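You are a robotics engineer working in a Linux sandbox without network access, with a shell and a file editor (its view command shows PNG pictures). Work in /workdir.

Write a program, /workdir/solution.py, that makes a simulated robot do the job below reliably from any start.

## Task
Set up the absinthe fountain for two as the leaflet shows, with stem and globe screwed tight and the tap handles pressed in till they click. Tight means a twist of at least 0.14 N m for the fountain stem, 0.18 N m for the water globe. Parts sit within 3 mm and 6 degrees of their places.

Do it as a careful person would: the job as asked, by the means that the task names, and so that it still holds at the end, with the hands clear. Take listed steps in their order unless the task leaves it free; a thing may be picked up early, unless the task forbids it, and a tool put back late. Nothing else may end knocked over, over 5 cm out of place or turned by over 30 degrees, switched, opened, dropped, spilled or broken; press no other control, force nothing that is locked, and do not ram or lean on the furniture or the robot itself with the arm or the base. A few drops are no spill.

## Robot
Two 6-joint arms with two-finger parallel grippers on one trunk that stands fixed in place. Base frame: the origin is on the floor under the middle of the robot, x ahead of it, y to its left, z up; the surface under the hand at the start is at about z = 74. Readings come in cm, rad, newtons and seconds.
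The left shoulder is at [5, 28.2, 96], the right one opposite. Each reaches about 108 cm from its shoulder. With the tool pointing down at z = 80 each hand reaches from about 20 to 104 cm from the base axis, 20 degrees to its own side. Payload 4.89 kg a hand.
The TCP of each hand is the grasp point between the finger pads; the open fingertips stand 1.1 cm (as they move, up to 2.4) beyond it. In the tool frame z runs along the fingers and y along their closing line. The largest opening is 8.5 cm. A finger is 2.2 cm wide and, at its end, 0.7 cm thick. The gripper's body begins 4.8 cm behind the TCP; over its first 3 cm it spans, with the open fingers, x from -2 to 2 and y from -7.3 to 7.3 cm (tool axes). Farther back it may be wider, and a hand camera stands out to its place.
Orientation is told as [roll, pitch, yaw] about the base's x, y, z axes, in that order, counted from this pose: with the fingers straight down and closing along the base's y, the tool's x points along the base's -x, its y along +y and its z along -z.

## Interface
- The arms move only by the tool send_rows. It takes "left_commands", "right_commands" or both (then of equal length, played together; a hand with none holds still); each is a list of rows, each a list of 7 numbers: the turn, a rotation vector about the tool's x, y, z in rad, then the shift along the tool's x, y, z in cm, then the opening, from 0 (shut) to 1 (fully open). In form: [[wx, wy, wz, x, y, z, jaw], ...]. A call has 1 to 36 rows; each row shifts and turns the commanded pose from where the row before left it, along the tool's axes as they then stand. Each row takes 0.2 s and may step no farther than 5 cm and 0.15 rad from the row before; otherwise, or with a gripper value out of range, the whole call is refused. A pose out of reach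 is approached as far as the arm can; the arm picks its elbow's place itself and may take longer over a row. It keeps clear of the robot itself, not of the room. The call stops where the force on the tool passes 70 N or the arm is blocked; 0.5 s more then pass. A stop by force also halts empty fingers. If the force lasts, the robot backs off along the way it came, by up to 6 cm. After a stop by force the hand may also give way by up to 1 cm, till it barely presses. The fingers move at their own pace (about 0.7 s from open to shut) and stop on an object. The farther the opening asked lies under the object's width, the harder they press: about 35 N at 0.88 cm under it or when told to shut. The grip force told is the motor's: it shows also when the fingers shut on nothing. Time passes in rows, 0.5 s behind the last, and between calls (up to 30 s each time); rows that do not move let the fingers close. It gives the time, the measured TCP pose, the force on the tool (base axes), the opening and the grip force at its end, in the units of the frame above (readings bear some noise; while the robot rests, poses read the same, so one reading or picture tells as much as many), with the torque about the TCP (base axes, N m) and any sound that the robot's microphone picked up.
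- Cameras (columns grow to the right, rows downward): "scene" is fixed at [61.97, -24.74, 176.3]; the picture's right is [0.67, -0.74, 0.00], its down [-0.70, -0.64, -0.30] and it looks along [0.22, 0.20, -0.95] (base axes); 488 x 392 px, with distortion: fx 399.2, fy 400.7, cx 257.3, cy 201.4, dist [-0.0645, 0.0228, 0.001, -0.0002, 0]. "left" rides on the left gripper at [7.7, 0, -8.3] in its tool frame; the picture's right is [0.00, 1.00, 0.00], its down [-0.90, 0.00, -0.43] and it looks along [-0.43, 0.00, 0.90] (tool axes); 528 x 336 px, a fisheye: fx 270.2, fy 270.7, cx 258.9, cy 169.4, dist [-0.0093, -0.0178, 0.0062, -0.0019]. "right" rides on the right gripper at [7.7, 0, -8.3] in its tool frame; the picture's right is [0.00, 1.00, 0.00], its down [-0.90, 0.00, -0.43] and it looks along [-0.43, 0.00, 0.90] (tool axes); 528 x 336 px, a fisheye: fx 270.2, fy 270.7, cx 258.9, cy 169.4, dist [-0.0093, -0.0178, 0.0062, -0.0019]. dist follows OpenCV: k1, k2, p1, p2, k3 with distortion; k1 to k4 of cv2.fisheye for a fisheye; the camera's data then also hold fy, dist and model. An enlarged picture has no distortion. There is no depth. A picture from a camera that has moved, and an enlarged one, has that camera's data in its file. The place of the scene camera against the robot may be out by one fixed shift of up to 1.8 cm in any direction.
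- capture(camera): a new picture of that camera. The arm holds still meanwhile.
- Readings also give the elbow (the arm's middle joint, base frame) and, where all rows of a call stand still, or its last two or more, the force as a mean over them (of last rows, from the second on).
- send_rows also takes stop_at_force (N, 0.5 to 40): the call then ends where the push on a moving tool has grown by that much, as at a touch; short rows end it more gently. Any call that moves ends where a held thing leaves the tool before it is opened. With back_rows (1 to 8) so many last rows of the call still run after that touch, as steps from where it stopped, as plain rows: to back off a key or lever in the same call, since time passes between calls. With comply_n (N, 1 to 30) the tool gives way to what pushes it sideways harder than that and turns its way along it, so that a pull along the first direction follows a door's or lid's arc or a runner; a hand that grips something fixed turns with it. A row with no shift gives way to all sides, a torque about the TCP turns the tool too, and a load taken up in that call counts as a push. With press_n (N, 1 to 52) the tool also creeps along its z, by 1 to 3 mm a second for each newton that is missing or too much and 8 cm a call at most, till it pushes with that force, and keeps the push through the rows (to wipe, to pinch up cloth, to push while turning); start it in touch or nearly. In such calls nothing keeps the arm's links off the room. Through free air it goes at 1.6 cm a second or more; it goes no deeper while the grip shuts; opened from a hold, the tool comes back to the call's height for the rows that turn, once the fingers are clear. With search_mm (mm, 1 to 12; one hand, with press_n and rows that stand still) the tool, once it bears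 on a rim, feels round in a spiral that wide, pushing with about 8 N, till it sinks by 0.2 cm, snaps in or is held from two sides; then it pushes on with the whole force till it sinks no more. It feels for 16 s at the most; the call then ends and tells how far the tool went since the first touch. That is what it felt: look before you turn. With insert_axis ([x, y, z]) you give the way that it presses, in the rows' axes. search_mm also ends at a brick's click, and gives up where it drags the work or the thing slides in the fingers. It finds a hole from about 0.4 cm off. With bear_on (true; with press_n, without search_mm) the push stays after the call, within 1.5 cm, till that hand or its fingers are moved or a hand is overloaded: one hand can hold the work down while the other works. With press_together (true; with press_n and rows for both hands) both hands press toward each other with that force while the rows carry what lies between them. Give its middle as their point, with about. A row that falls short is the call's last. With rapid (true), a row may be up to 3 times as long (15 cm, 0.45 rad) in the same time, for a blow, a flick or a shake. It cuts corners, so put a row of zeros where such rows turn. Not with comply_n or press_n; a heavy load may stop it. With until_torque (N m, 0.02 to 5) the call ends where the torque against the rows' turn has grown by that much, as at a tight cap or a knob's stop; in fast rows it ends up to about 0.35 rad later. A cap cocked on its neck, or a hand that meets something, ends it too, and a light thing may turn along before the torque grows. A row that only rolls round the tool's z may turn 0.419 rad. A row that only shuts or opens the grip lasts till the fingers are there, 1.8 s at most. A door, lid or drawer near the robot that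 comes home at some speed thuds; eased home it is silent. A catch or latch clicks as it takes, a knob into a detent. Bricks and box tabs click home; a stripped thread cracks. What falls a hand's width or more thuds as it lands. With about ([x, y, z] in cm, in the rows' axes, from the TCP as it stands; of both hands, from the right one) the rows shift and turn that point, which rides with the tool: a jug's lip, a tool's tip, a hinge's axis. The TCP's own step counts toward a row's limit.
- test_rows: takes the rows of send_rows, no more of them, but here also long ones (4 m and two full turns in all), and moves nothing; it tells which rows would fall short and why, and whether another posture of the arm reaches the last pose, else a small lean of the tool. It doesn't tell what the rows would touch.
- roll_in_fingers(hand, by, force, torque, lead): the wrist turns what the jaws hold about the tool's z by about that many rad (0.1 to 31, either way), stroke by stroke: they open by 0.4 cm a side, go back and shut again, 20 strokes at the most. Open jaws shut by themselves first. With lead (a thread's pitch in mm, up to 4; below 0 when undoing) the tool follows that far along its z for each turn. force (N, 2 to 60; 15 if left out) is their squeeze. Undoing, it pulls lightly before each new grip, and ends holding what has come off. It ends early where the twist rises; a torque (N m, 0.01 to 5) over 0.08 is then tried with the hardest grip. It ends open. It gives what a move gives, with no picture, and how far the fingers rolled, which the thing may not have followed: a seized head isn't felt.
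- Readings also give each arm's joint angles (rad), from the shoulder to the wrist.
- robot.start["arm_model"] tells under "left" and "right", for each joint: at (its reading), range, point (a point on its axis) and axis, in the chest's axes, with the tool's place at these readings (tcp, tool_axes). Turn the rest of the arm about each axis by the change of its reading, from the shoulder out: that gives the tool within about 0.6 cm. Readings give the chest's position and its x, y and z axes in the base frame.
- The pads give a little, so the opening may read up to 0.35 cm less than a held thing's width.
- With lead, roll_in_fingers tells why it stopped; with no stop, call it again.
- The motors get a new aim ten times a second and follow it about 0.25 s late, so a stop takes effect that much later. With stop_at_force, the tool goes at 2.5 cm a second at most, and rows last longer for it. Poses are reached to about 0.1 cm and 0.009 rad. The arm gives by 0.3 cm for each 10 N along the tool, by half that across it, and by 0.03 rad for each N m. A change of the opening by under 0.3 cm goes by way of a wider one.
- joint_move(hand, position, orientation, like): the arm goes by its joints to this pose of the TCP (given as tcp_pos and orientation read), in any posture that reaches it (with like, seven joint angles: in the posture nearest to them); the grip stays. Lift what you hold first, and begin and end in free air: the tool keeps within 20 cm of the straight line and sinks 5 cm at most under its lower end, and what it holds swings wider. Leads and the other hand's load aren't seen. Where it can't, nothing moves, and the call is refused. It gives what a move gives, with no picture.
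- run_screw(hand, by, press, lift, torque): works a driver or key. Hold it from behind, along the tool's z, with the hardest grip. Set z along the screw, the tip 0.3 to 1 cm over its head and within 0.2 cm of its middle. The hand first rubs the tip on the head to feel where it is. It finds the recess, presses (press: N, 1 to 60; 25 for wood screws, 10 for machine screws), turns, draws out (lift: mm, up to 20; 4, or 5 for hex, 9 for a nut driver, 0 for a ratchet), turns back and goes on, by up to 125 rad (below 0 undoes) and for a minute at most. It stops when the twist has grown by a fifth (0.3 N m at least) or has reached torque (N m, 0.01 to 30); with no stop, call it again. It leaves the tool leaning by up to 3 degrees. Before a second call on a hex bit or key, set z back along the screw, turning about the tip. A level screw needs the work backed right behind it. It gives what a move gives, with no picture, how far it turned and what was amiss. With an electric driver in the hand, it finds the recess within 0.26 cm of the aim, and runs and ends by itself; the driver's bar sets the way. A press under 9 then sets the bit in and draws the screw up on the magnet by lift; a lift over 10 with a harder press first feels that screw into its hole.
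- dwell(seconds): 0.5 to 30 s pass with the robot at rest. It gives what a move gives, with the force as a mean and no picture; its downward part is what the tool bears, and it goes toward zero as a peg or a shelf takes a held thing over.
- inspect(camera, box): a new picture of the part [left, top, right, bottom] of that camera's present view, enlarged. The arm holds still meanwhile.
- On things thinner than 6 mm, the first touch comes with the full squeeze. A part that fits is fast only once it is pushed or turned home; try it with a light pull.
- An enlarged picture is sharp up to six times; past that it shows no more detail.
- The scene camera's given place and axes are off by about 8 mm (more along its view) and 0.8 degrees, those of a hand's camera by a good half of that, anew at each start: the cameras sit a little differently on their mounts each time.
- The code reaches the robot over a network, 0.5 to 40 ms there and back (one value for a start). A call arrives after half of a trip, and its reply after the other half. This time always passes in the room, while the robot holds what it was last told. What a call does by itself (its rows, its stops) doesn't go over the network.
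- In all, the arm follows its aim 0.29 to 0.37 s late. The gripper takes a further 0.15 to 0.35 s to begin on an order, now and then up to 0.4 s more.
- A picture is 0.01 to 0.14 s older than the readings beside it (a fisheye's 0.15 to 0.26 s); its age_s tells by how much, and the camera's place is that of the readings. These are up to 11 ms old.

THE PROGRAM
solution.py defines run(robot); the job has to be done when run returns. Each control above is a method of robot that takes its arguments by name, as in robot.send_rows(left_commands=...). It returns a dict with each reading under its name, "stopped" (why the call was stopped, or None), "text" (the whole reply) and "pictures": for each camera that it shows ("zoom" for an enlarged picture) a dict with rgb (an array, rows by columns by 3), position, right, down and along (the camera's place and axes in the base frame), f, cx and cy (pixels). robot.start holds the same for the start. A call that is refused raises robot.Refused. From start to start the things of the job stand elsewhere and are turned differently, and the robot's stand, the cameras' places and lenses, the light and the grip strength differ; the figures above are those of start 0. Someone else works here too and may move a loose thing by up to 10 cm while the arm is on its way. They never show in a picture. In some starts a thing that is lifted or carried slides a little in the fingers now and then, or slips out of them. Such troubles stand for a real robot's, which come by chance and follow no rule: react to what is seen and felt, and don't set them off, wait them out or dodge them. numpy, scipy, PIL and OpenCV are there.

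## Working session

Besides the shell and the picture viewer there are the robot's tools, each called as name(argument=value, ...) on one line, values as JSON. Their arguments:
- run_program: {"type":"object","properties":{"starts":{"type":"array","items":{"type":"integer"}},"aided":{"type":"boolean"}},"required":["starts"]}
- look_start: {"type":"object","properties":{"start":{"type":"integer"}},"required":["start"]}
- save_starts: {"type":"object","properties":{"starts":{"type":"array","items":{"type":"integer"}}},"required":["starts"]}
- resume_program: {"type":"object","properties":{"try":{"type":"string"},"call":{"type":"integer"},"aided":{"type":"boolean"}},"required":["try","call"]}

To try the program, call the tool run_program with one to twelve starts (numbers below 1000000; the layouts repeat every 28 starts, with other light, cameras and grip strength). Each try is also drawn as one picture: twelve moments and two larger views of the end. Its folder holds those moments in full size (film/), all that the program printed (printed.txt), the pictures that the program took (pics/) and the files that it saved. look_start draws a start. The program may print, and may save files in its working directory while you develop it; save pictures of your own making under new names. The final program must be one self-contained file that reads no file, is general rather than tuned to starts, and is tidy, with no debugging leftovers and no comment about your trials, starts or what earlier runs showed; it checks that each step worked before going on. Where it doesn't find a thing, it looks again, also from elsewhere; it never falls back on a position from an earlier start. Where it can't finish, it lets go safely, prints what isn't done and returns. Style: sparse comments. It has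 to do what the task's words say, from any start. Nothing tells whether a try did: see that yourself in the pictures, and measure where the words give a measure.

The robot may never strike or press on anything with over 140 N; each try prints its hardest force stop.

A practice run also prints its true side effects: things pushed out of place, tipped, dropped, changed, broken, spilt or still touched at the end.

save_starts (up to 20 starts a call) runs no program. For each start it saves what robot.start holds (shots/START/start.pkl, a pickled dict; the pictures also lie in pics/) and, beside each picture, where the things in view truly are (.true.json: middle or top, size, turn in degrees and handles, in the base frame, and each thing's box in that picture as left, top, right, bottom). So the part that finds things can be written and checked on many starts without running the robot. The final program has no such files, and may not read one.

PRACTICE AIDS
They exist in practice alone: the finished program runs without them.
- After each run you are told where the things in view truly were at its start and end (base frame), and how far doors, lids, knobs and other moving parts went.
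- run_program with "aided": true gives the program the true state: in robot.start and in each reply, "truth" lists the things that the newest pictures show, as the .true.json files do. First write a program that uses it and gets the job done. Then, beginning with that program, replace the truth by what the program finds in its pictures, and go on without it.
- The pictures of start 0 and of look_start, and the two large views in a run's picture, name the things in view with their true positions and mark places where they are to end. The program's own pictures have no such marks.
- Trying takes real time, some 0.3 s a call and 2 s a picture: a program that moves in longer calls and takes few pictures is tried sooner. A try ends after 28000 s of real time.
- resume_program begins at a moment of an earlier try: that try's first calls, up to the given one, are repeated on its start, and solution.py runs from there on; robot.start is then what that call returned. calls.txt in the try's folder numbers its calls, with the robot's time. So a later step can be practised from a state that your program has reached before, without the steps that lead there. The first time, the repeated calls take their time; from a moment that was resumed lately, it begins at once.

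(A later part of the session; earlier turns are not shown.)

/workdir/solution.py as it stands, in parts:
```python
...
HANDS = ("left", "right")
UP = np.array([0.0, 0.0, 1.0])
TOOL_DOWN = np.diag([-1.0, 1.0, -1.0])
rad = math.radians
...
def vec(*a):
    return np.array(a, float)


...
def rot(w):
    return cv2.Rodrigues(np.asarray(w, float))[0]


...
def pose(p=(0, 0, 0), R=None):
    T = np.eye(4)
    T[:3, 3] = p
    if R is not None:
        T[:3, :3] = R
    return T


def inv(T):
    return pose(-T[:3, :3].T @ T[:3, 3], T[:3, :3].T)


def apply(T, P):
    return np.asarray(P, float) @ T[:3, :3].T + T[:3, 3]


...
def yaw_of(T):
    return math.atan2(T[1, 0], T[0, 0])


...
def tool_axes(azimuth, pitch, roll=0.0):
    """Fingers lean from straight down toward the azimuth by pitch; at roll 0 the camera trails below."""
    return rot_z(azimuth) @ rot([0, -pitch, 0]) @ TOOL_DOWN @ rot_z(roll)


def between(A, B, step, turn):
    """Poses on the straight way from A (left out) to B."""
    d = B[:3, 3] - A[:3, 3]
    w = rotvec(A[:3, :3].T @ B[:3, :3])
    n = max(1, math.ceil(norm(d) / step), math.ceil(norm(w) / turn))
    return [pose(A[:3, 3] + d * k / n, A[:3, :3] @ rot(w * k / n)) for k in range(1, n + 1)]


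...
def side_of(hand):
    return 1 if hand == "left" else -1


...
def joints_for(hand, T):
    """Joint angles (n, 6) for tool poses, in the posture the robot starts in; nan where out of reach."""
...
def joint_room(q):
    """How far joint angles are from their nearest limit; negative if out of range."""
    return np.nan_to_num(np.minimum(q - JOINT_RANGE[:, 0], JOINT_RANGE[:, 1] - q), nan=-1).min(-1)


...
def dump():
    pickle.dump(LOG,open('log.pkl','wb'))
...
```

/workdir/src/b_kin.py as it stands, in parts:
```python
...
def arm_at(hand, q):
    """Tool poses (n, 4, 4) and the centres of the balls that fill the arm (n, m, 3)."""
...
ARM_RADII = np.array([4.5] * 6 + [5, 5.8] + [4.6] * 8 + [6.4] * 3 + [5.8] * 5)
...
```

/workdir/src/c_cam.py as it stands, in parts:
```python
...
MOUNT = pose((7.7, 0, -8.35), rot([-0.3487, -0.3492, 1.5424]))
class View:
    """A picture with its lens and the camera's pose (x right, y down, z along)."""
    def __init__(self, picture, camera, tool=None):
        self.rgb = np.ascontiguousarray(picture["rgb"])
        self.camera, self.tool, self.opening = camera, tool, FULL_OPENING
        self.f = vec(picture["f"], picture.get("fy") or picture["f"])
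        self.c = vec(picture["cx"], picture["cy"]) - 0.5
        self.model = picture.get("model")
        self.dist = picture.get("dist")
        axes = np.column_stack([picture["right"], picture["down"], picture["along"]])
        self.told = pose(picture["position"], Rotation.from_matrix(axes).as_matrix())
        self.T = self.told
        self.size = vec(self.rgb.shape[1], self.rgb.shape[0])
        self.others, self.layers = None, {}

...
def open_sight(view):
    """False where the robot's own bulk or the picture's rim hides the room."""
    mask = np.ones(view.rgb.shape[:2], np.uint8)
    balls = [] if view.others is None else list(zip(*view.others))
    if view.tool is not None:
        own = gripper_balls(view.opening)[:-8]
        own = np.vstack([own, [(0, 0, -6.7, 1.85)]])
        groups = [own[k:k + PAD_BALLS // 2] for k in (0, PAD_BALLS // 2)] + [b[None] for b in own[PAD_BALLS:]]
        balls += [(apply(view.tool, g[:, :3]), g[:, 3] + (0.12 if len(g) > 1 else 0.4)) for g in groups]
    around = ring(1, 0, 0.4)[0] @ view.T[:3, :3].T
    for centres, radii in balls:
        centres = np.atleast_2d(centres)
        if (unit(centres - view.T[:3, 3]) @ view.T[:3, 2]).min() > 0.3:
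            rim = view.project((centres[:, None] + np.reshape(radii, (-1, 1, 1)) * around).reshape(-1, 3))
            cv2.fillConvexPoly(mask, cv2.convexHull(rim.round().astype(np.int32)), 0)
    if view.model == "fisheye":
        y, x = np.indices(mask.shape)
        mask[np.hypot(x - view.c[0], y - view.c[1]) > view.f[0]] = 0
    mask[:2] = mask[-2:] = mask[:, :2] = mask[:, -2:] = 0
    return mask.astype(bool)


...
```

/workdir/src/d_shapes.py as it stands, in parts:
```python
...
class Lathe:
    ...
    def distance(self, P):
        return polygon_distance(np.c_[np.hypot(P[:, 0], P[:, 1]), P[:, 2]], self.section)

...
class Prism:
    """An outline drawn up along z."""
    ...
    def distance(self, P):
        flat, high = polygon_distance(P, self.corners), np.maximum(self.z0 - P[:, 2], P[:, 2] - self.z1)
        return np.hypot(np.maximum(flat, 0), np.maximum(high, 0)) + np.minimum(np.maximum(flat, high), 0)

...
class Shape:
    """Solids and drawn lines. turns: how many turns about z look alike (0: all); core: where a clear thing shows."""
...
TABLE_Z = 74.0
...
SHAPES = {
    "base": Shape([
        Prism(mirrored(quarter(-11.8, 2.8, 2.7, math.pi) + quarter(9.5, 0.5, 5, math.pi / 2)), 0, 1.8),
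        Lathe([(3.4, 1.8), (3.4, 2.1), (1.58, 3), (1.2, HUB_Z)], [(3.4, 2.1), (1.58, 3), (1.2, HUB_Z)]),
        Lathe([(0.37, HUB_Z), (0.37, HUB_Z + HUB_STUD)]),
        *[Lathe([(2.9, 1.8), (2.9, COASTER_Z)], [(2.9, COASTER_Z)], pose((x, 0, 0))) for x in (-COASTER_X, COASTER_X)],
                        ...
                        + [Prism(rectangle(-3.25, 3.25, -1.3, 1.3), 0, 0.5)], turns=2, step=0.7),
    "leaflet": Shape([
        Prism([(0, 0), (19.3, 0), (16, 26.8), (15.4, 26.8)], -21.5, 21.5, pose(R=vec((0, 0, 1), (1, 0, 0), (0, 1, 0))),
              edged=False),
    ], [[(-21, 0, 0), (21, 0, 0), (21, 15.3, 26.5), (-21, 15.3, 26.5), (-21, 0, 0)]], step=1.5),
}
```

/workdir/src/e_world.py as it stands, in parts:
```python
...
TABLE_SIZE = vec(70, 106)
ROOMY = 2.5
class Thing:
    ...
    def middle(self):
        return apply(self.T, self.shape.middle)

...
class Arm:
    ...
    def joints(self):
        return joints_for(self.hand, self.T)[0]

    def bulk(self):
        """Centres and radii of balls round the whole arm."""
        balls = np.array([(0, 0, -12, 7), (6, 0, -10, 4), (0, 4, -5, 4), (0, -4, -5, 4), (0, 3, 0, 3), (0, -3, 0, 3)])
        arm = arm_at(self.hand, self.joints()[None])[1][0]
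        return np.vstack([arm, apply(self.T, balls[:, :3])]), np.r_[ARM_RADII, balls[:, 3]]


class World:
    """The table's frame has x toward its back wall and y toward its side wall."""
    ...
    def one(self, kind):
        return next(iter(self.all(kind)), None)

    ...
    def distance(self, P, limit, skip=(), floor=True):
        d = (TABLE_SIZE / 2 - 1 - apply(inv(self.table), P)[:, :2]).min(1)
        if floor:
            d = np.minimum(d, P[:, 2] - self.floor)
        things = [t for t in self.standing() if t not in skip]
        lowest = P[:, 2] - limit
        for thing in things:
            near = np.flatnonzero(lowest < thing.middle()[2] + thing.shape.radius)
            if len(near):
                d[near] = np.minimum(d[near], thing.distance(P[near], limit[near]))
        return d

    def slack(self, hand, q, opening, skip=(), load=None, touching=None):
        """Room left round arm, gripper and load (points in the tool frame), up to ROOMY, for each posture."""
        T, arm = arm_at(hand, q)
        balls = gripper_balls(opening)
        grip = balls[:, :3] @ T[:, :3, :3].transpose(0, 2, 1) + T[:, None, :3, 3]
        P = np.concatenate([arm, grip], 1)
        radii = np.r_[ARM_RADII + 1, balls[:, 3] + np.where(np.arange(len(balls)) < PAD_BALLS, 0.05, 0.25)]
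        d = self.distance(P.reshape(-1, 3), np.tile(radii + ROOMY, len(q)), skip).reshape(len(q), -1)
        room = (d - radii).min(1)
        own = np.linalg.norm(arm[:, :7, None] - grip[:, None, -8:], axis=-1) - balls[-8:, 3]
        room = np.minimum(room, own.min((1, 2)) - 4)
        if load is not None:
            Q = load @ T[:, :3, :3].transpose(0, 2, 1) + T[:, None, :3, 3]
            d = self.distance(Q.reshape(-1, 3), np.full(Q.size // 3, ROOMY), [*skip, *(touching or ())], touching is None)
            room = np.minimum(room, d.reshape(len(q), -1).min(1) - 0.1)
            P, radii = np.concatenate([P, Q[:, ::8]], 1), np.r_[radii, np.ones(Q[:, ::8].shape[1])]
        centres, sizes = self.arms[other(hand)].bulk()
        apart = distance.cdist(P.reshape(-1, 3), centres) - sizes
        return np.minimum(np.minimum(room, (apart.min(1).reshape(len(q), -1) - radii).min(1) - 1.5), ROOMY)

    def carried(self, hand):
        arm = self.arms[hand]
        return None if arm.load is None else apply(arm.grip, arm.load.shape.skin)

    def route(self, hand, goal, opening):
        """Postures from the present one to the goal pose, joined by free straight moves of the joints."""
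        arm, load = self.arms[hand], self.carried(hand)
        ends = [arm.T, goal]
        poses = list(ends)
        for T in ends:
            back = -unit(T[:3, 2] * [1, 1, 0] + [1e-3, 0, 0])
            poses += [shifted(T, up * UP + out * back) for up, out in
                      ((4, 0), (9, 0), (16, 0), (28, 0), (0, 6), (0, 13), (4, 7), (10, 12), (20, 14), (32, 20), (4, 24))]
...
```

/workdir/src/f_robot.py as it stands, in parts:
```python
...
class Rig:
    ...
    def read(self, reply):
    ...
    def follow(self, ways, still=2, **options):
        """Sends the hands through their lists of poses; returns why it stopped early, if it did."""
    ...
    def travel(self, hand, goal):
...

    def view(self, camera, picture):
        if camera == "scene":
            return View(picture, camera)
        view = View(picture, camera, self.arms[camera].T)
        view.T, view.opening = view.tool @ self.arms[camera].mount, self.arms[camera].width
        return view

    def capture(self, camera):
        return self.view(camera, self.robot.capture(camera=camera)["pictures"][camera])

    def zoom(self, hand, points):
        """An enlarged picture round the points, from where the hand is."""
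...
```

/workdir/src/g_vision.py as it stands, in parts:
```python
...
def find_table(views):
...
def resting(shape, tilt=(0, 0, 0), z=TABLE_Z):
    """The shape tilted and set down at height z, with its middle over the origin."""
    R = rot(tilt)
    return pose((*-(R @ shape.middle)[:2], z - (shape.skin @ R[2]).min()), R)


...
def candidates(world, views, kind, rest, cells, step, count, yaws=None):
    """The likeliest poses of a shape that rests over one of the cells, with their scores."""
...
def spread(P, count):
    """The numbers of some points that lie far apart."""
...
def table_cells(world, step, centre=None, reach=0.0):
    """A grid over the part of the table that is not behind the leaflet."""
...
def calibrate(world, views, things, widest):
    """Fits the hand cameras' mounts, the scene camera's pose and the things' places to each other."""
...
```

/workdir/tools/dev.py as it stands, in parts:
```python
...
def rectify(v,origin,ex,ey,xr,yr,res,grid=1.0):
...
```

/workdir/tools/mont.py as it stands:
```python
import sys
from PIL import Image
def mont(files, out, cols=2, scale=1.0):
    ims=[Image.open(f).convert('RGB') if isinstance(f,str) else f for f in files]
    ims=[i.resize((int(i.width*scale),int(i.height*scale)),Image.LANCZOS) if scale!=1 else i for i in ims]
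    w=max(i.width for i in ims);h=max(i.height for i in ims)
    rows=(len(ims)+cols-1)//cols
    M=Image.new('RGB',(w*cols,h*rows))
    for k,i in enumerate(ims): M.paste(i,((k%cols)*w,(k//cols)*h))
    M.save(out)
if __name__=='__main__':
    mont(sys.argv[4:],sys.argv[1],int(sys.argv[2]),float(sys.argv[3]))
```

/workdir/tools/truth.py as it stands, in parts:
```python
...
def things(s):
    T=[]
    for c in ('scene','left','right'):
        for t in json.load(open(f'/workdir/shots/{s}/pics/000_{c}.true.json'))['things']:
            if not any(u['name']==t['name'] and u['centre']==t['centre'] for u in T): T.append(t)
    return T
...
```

```bash
cd /workdir && python3 - <<'E'
s=open('src/d_shapes.py').read()
a=s.index('    "leaflet": Shape(')
s=s[:a]+'''    "leaflet": Shape([
        Prism([(0, 0), (19.3, 0), (16, 26.5), (15.3, 26.5)], -21.4, 21.4, pose(R=vec((0, 0, 1), (1, 0, 0), (0, 1, 0))),
              edged=False),
    ], [[(-21, 0, 0), (21, 0, 0), (21, 15.3, 26.5), (-21, 15.3, 26.5), (-21, 0, 0)]], step=1.5),
}
'''
open('src/d_shapes.py','w').write(s)
s=open('src/f_robot.py').read()
s=s.replace('''    def view(self, camera, picture):
        if camera == "scene":
            return View(picture, camera)
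        view = View(picture, camera, self.arms[camera].T)
        view.T, view.opening = view.tool @ self.arms[camera].mount, self.arms[camera].width
        return view
''','''    def view(self, camera, picture):
        view = View(picture, camera)
        if camera != "scene":
            arm = self.arms[camera]
            view.tool, view.T, view.opening = arm.T, arm.T @ arm.mount, arm.width
        view.others = [ball for arm in self.arms.values() if arm.hand != camera for ball in zip(*arm.bulk())]
        return view
''')
open('src/f_robot.py','w').write(s)
s=open('src/c_cam.py').read()
s=s.replace("self.others, self.layers = None, {}","self.others, self.layers = [], {}")
s=s.replace("balls = [] if view.others is None else list(zip(*view.others))","balls = list(view.others)")
open('src/c_cam.py','w').write(s)
s=open('src/e_world.py').read()
s=s.replace('''    def route(self''','''    def in_sight(self, eyes, target, skip):
        """Whether nothing stands between the eyes and a point."""
        P = (target + (eyes - target)[:, None] * np.linspace(0.08, 0.9, 24)[:, None]).reshape(-1, 3)
        return self.distance(P, np.ones(len(P)), skip, floor=False).reshape(len(eyes), -1).min(1) > 0.7

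    def viewpoints(self, hand, target, ranges, skip=(), pitches=range(-20, 65, 12), rolls=(0,)):
        """Free tool poses from which the hand's camera sees a point clear of the fingers."""
        arm = self.arms[hand]
        sight = rot([0, -0.52, 0]) @ UP
        poses = np.array([pose(target - R @ (MOUNT[:3, 3] + far * sight), R) for far in ranges for pitch in pitches
                          for azimuth in range(-180, 180, 15) for roll in rolls
                          for R in [tool_axes(rad(azimuth), rad(pitch), rad(roll))]])
        q = joints_for(hand, poses)
        keep = joint_room(q) > 0.15
        if keep.any():
            keep[keep] = self.slack(hand, q[keep], arm.opening, load=self.carried(hand)) > ROOMY - 0.5
        if keep.any():
            keep[keep] = self.in_sight((poses[keep] @ MOUNT)[:, :3, 3], target, skip)
        return poses[keep], q[keep]

    def route(self''')
open('src/e_world.py','w').write(s)
E
cat > src/h_survey.py <<'E'


# ---------------------------------------------------------------- the first look round

def home(hand):
    return pose((44, 26 * side_of(hand), 112), TOOL_DOWN)


def sweep(rig, x, y):
    """Both hands go to mirrored places high over the table and take a picture."""
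    ways = {}
    for hand, arm in rig.arms.items():
        ways[hand] = between(arm.aim, pose((x, y * side_of(hand), 111), TOOL_DOWN), 3.5, 0.1)
    rig.follow(ways, still=3)
    return [rig.capture(hand) for hand in HANDS]


def best_fit(world, views, kind, step, yaws=None):
    found = []
    for score, T in candidates(world, views, kind, resting(SHAPES[kind]), table_cells(world, step), step, 2, yaws):
        thing = Thing(kind, T)
        found.append((fit(world, views, thing, FLAT, 1.0), thing))
    return max(found, key=lambda f: f[0])[1]


def survey(rig):
    world = rig.world
    rig.follow({hand: between(arm.aim, pose((*arm.T[:2, 3], 111), TOOL_DOWN), 3, 0.1) for hand, arm in rig.arms.items()}, 0)
    views = sweep(rig, 64, 15) + sweep(rig, 84, 24) + sweep(rig, 44, 22)
    scene = rig.capture("scene")
    world.table = find_table(views + [scene])
    world.things.append(best_fit(world, views, "leaflet", 2, yaw_of(world.table) + np.radians(np.arange(-125, -54, 5))))
    base = best_fit(world, views, "base", 1.2)
    world.things.append(base)
    calibrate(world, views, [base], 0.8)
    world.floor = TABLE_Z + 20
    close = []
    for hand in HANDS:
        poses, q = world.viewpoints(hand, base.middle(), (30, 35, 40), [base], rolls=(-50, 0, 50))
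        order = np.argsort(np.abs(q - rig.arms[hand].joints()).max(1))
        order = order[np.abs(q[order, 5]) < 2]
        poses, q = poses[order], q[order]
        chosen = spread(poses[:, :3, :3].reshape(-1, 9), 4)
        for k in sorted(chosen, key=lambda k: q[k, 5]):
            rig.travel(hand, poses[k])
            views.append(rig.capture(hand))
            close.append(rig.zoom(hand, apply(base.T, base.shape.skin)))
        rig.travel(hand, home(hand))
    calibrate(world, views + close, [base], 0.6)
    world.floor = TABLE_Z
    return views, close, scene
E
cat > tools/ex3.py <<'E'


import pickle, time, json
def f2(a,n=2): return np.round(np.array(a,float),n).tolist()
LOG=[]; TRUTH={}; TAG=['']
KIND={'fountain base':'base','fountain stem':'stem','tap crossbar':'bar','tap handle':'handle','water globe':'globe','ice basket':'basket','fountain lid':'lid','absinthe glass':'glass','slotted spoon':'spoon','sugar cube':'sugar','peg board':'board','drying block':'drying block','spoon rest':'spoon rest','leaflet':'leaflet'}
class Spy:
    def __init__(s,robot): s.robot=robot; s.start=robot.start; s.truth=robot.start.get('truth',[]); s.n=0
    def __getattr__(s,name):
        f=getattr(s.robot,name)
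        def call(**kw):
            r=f(**kw); s.n+=1
            if 'truth' in r and name in('capture','inspect'): s.truth=r['truth']
            return r
        return call
_view=Rig.view
def _logview(rig,camera,picture):
    v=_view(rig,camera,picture)
    if picture is not rig.robot.start['pictures'][camera]:
        pic={k:x for k,x in picture.items()}
        with open('log.pk','ab') as f:
            pickle.dump(dict(tag=TAG[0],cam=camera,pic=pic,tool=v.tool,opening=v.opening,others=v.others,truth=rig.robot.truth,T=v.T,call=rig.robot.n,
                table=rig.world.table,things=[(t.kind,t.T) for t in rig.world.things]),f)
        v.index=len(LOG); LOG.append(0)
    return v
Rig.view=_logview
E
cat >> tools/dev.py <<'E'
def loadpk(run):
    V=[]
    with open(glob.glob(f'/workdir/runs/{run}/log.pk')[0],'rb') as f:
        while True:
            try: e=pickle.load(f)
            except EOFError: break
            v=View(e['pic'],e['cam'],e['tool']); v.opening,v.others,v.T,v.e=e['opening'],e['others'],e['T'],e; V.append(v)
    return V
def world_of(v):
    w=World(); w.table=v.e['table']; w.things=[Thing(k,T) for k,T in v.e['things']]; return w
def plain(v,tag=''):
    im=Image.fromarray(v.rgb); im=im.rotate(180) if v.T[2,1]>0 else im
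    ImageDraw.Draw(im).text((3,3),str(tag),fill=(255,0,255)); return im
E
cat > /tmp/explore.py <<'E'
def run(robot):
    robot=Spy(robot); world=World(); rig=Rig(robot,world); t=time.process_time()
    TAG[0]='survey'; survey(rig)
    base=world.one('base'); print('base',f2(base.T[:3,3],3),math.degrees(yaw_of(base.T)),[f2(rig.arms[h].mount[:3,3]) for h in HANDS],rig.reply['time'],time.process_time()-t)
    rig.capture('scene')
    g=[u for u in robot.truth if u['name']=='water globe']
    if g:
        TAG[0]='globe'; c=vec(*g[0]['centre']); world.floor=TABLE_Z+20
        poses,q=world.viewpoints('left',c,(26,32,38),[],pitches=range(-20,75,10))
        for k in spread((poses@MOUNT)[:,:3,2]*[1,1,2],2):
            rig.travel('left',poses[k]); rig.zoom('left',c+7*np.vstack([np.eye(3),-np.eye(3)]))
E
cat src/*.py tools/ex3.py /tmp/explore.py > solution.py; python3 -c "exec(open('solution.py').read())"
```

```text
(no output)
```

run_program(starts=[0,8], aided=true)

```text
start 0: the program ran to its end; ended at 62 s after 42 calls; force stops 0; side effects: none; picture: runs/009_start0/film.png
truly, at the start (base frame, cm): fountain base middle [83.0, -2.0, 76.6], turned -90.0 degrees; tap crossbar middle [62.5, 8.3, 75.1], turned 103.0 degrees; ice basket middle [95.4, -0.9, 75.9], turned -173.0 degrees; fountain lid middle [71.1, -4.8, 76.0], turned -88.0 degrees; absinthe glass middle [93.4, -17.3, 79.3], turned 88.0 degrees; slotted spoon middle [71.4, -32.5, 75.3], turned -87.0 degrees; sugar cube middle [98.2, -33.9, 74.8], turned 70.0 degrees; absinthe glass middle [62.3, -15.8, 79.3], turned -172.0 degrees; slotted spoon middle [78.2, -32.2, 75.3], turned -87.0 degrees; sugar cube middle [63.5, -7.7, 74.8], turned -81.0 degrees; fountain stem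 middle [73.1, 21.3, 84.3], turned 2.0 degrees; tap handle middle [74.6, 5.7, 75.9], turned -15.0 degrees; tap handle middle [68.8, 36.3, 75.9], turned 16.0 degrees; water globe middle [97.1, 23.8, 79.3], turned 93.0 degrees; drying block middle [63.8, 26.0, 75.0], turned -90.0 degrees; spoon rest middle [74.8, -32.6, 74.6], turned -87.0 degrees
truly, at the end (base frame, cm): fountain base middle [83.0, -2.0, 76.6], turned -90.0 degrees; tap crossbar middle [62.5, 8.3, 75.1], turned 103.0 degrees; ice basket middle [95.4, -0.9, 75.9], turned -173.0 degrees; fountain lid middle [71.1, -4.8, 76.0], turned -88.0 degrees; absinthe glass middle [93.4, -17.3, 79.3], turned 88.0 degrees; slotted spoon middle [71.4, -32.5, 75.3], turned -87.0 degrees; sugar cube middle [98.2, -33.9, 74.8], turned 70.0 degrees; absinthe glass middle [62.3, -15.8, 79.3], turned -172.0 degrees; slotted spoon middle [78.2, -32.2, 75.3], turned -87.0 degrees; sugar cube middle [63.5, -7.7, 74.8], turned -81.0 degrees; fountain stem middle [73.1, 21.3, 84.3], turned 2.0 degrees; tap handle middle [74.6, 5.7, 75.9], turned -15.0 degrees; tap handle middle [68.8, 36.3, 75.9], turned 16.0 degrees; water globe middle [97.1, 23.8, 79.3], turned 93.0 degrees; peg board middle [79.6, 21.5, 75.1], turned -88.0 degrees; drying block middle [63.8, 26.0, 75.0], turned -90.0 degrees
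base [83.02, -1.996, 73.955] -89.97639811219969 [[8.09, 0.17, -8.46], [6.85, 0.54, -7.6]] 52.9 8.247559975

start 8: the program crashed; ended at 34 s after 24 calls; force stops 0; side effects: none; picture: runs/009_start8/film.png
truly, at the start (base frame, cm): fountain base middle [70.9, -10.1, 76.6], turned -179.0 degrees; tap crossbar middle [82.4, 3.0, 75.1], turned 13.0 degrees; ice basket middle [67.4, 13.0, 75.9], turned -78.0 degrees; fountain lid middle [67.2, 2.2, 76.0], turned -101.0 degrees; absinthe glass middle [34.7, 2.4, 79.3], turned -172.0 degrees; slotted spoon middle [47.0, 8.4, 75.3], turned -174.0 degrees; sugar cube middle [41.1, -11.0, 74.8], turned -42.0 degrees; absinthe glass middle [50.8, -16.3, 79.3], turned -74.0 degrees; slotted spoon middle [47.7, 1.6, 75.3], turned -174.0 degrees; sugar cube middle [58.4, 7.0, 74.8], turned 64.0 degrees; fountain stem middle [97.9, -11.5, 84.3], turned -63.0 degrees; tap handle middle [85.1, 13.5, 75.9], turned 23.0 degrees; tap handle middle [94.3, 12.3, 75.9], turned 58.0 degrees; water globe middle [106.4, -7.7, 80.7], turned 35.0 degrees; leaflet middle [59.6, -36.7, 87.3], turned 178.0 degrees; spoon rest middle [47.1, 5.0, 74.6], turned -174.0 degrees
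truly, at the end (base frame, cm): fountain base middle [70.9, -10.1, 76.6], turned -179.0 degrees; tap crossbar middle [82.4, 3.0, 75.1], turned 13.0 degrees; ice basket middle [67.4, 13.0, 75.9], turned -78.0 degrees; fountain lid middle [67.2, 2.2, 76.0], turned -101.0 degrees; absinthe glass middle [34.7, 2.4, 79.3], turned -172.0 degrees; slotted spoon middle [47.0, 8.4, 75.3], turned -174.0 degrees; sugar cube middle [41.1, -11.0, 74.8], turned -42.0 degrees; absinthe glass middle [50.8, -16.3, 79.3], turned -74.0 degrees; slotted spoon middle [47.7, 1.6, 75.3], turned -174.0 degrees; sugar cube middle [58.4, 7.0, 74.8], turned 64.0 degrees; fountain stem middle [97.9, -11.5, 84.3], turned -63.0 degrees; tap handle middle [85.1, 13.5, 75.9], turned 23.0 degrees; tap handle middle [94.3, 12.3, 75.9], turned 58.0 degrees; water globe middle [106.4, -7.7, 80.7], turned 35.0 degrees; leaflet middle [59.6, -36.7, 87.3], turned 178.0 degrees; spoon rest middle [47.1, 5.0, 74.6], turned -174.0 degrees
Traceback (most recent call last):
  File "solution.py", line 1162, in run
    TAG[0]='survey'; survey(rig)
                     ~~~~~~^^^^^
  File "solution.py", line 1127, in survey
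    rig.travel(hand, poses[k])
    ~~~~~~~~~~^^^^^^^^^^^^^^^^
  File "solution.py", line 787, in travel
    raise Trouble(f"no free way for the {hand} arm")
<run_path>.Trouble: no free way for the right arm
```

```bash
cd /workdir && cat > /tmp/t2.py <<'E'
exec(open('/workdir/tools/dev.py').read())
V=loadpk('009_start8'); w=world_of(V[-1]); print(w.table[:2,3],math.degrees(yaw_of(w.table)),[(t.kind,t.T[:3,3]) for t in w.things])
w.floor=94
w.arms['left'].T=home('left'); w.arms['right'].T=V[5].tool
q=w.arms['right'].joints()[None]; print(q,w.slack('right',q,8.5))
T,arm=arm_at('right',q); print(arm[0][:,1]-ARM_RADII)
mont([plain(V[k],k) for k in (1,3,5,6)],'/workdir/view/a.png',2)
E
timeout 100 python3 /tmp/t2.py
```

```text
[ 81. -16.] -90.0 [('leaflet', array([ 59.76 , -26.867,  73.946])), ('base', array([70.538, -9.921, 74.034]))]
[[ 0.168 -0.194  1.829  1.635  1.571  0.168]] [-0.77]
[-41.324 -42.142 -42.96  -43.779 -44.597 -45.415 -46.733 -48.352 -43.396 -35.015 -28.213 -28.631 -27.376 -26.54  -26.54  -26.54  -49.77  -42.869 -35.474
 -35.369 -35.173 -34.977 -34.782 -34.586]
```

View /workdir/runs/009_start8/film.png

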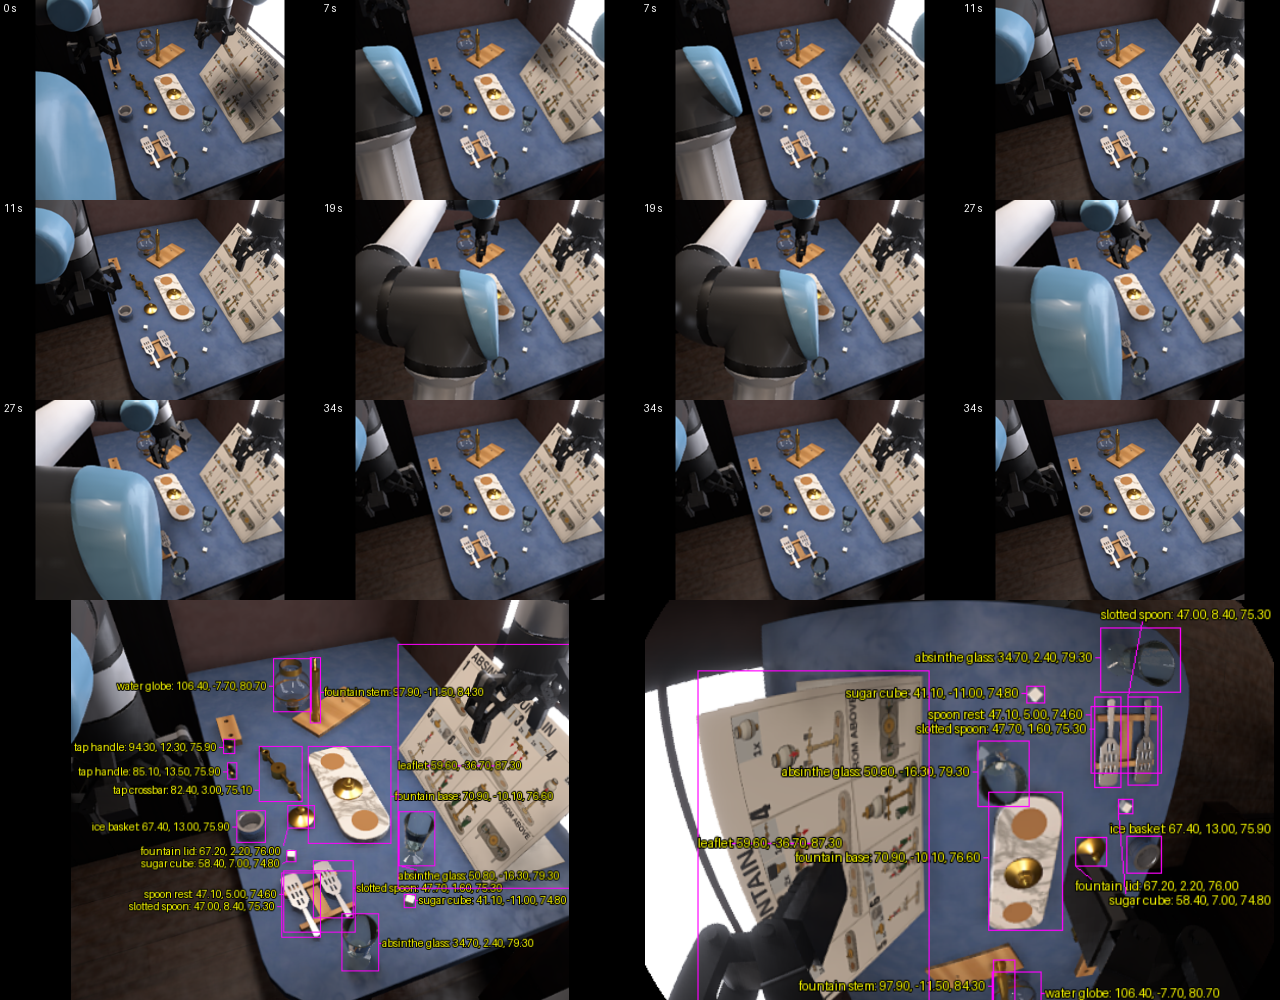

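```bash
cd /workdir && cat > /tmp/t2.py <<'E'
exec(open('/workdir/tools/dev.py').read())
V=loadpk('009_start8'); w=world_of(V[-1]); T=w.table
ims=[]
for off in (35,38,42):
  for k in (1,3,5):
    ims.append(rectify(V[k],apply(T,(off,0,0)),-T[:3,1],UP,(-30,70),(-25,35),0.2,10))
mont(ims,'/workdir/view/a.png',3)
V=loadpk('009_start0'); w=world_of(V[-1]); print(w.table[:2,3])
E
timeout 100 python3 /tmp/t2.py
```

```text
[91.105  5.982]
```

View /workdir/view/a.png

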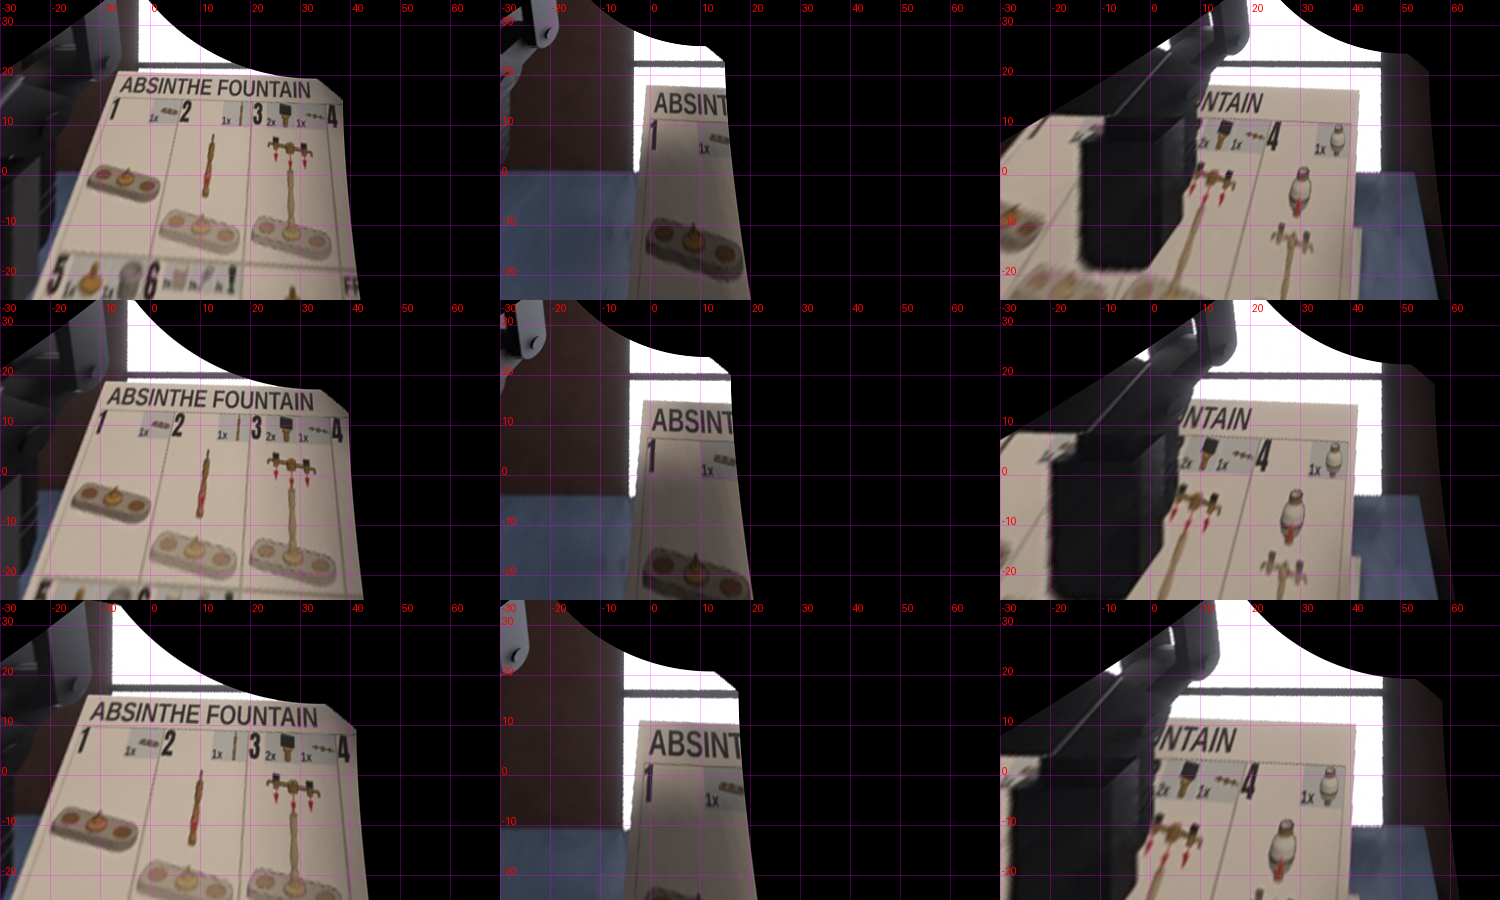

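```bash
cd /workdir && python3 - <<'E'
s=open('src/e_world.py').read()
s=s.replace('''        d = (TABLE_SIZE / 2 - 1 - apply(inv(self.table), P)[:, :2]).min(1)
        if floor:
            d = np.minimum(d, P[:, 2] - self.floor)
''','''        d = P[:, 2] - self.floor if floor else np.full(len(P), np.inf)
''')
s=s.replace('''        centres, sizes = self''','''        from_walls = (TABLE_SIZE / 2 + [1.5, 0] - apply(inv(self.table), P)[..., :2]).min(-1) - radii
        room = np.minimum(room, 2.5 * from_walls.min(1))
        centres, sizes = self''')
open('src/e_world.py','w').write(s)
E
cat src/*.py tools/ex3.py /tmp/explore.py > solution.py; python3 -c "exec(open('solution.py').read())"; wc -l src/*
```

```text
  106 src/a_geom.py
   98 src/b_kin.py
  141 src/c_cam.py
  211 src/d_shapes.py
  168 src/e_world.py
  106 src/f_robot.py
  252 src/g_vision.py
   51 src/h_survey.py
 1133 total
```

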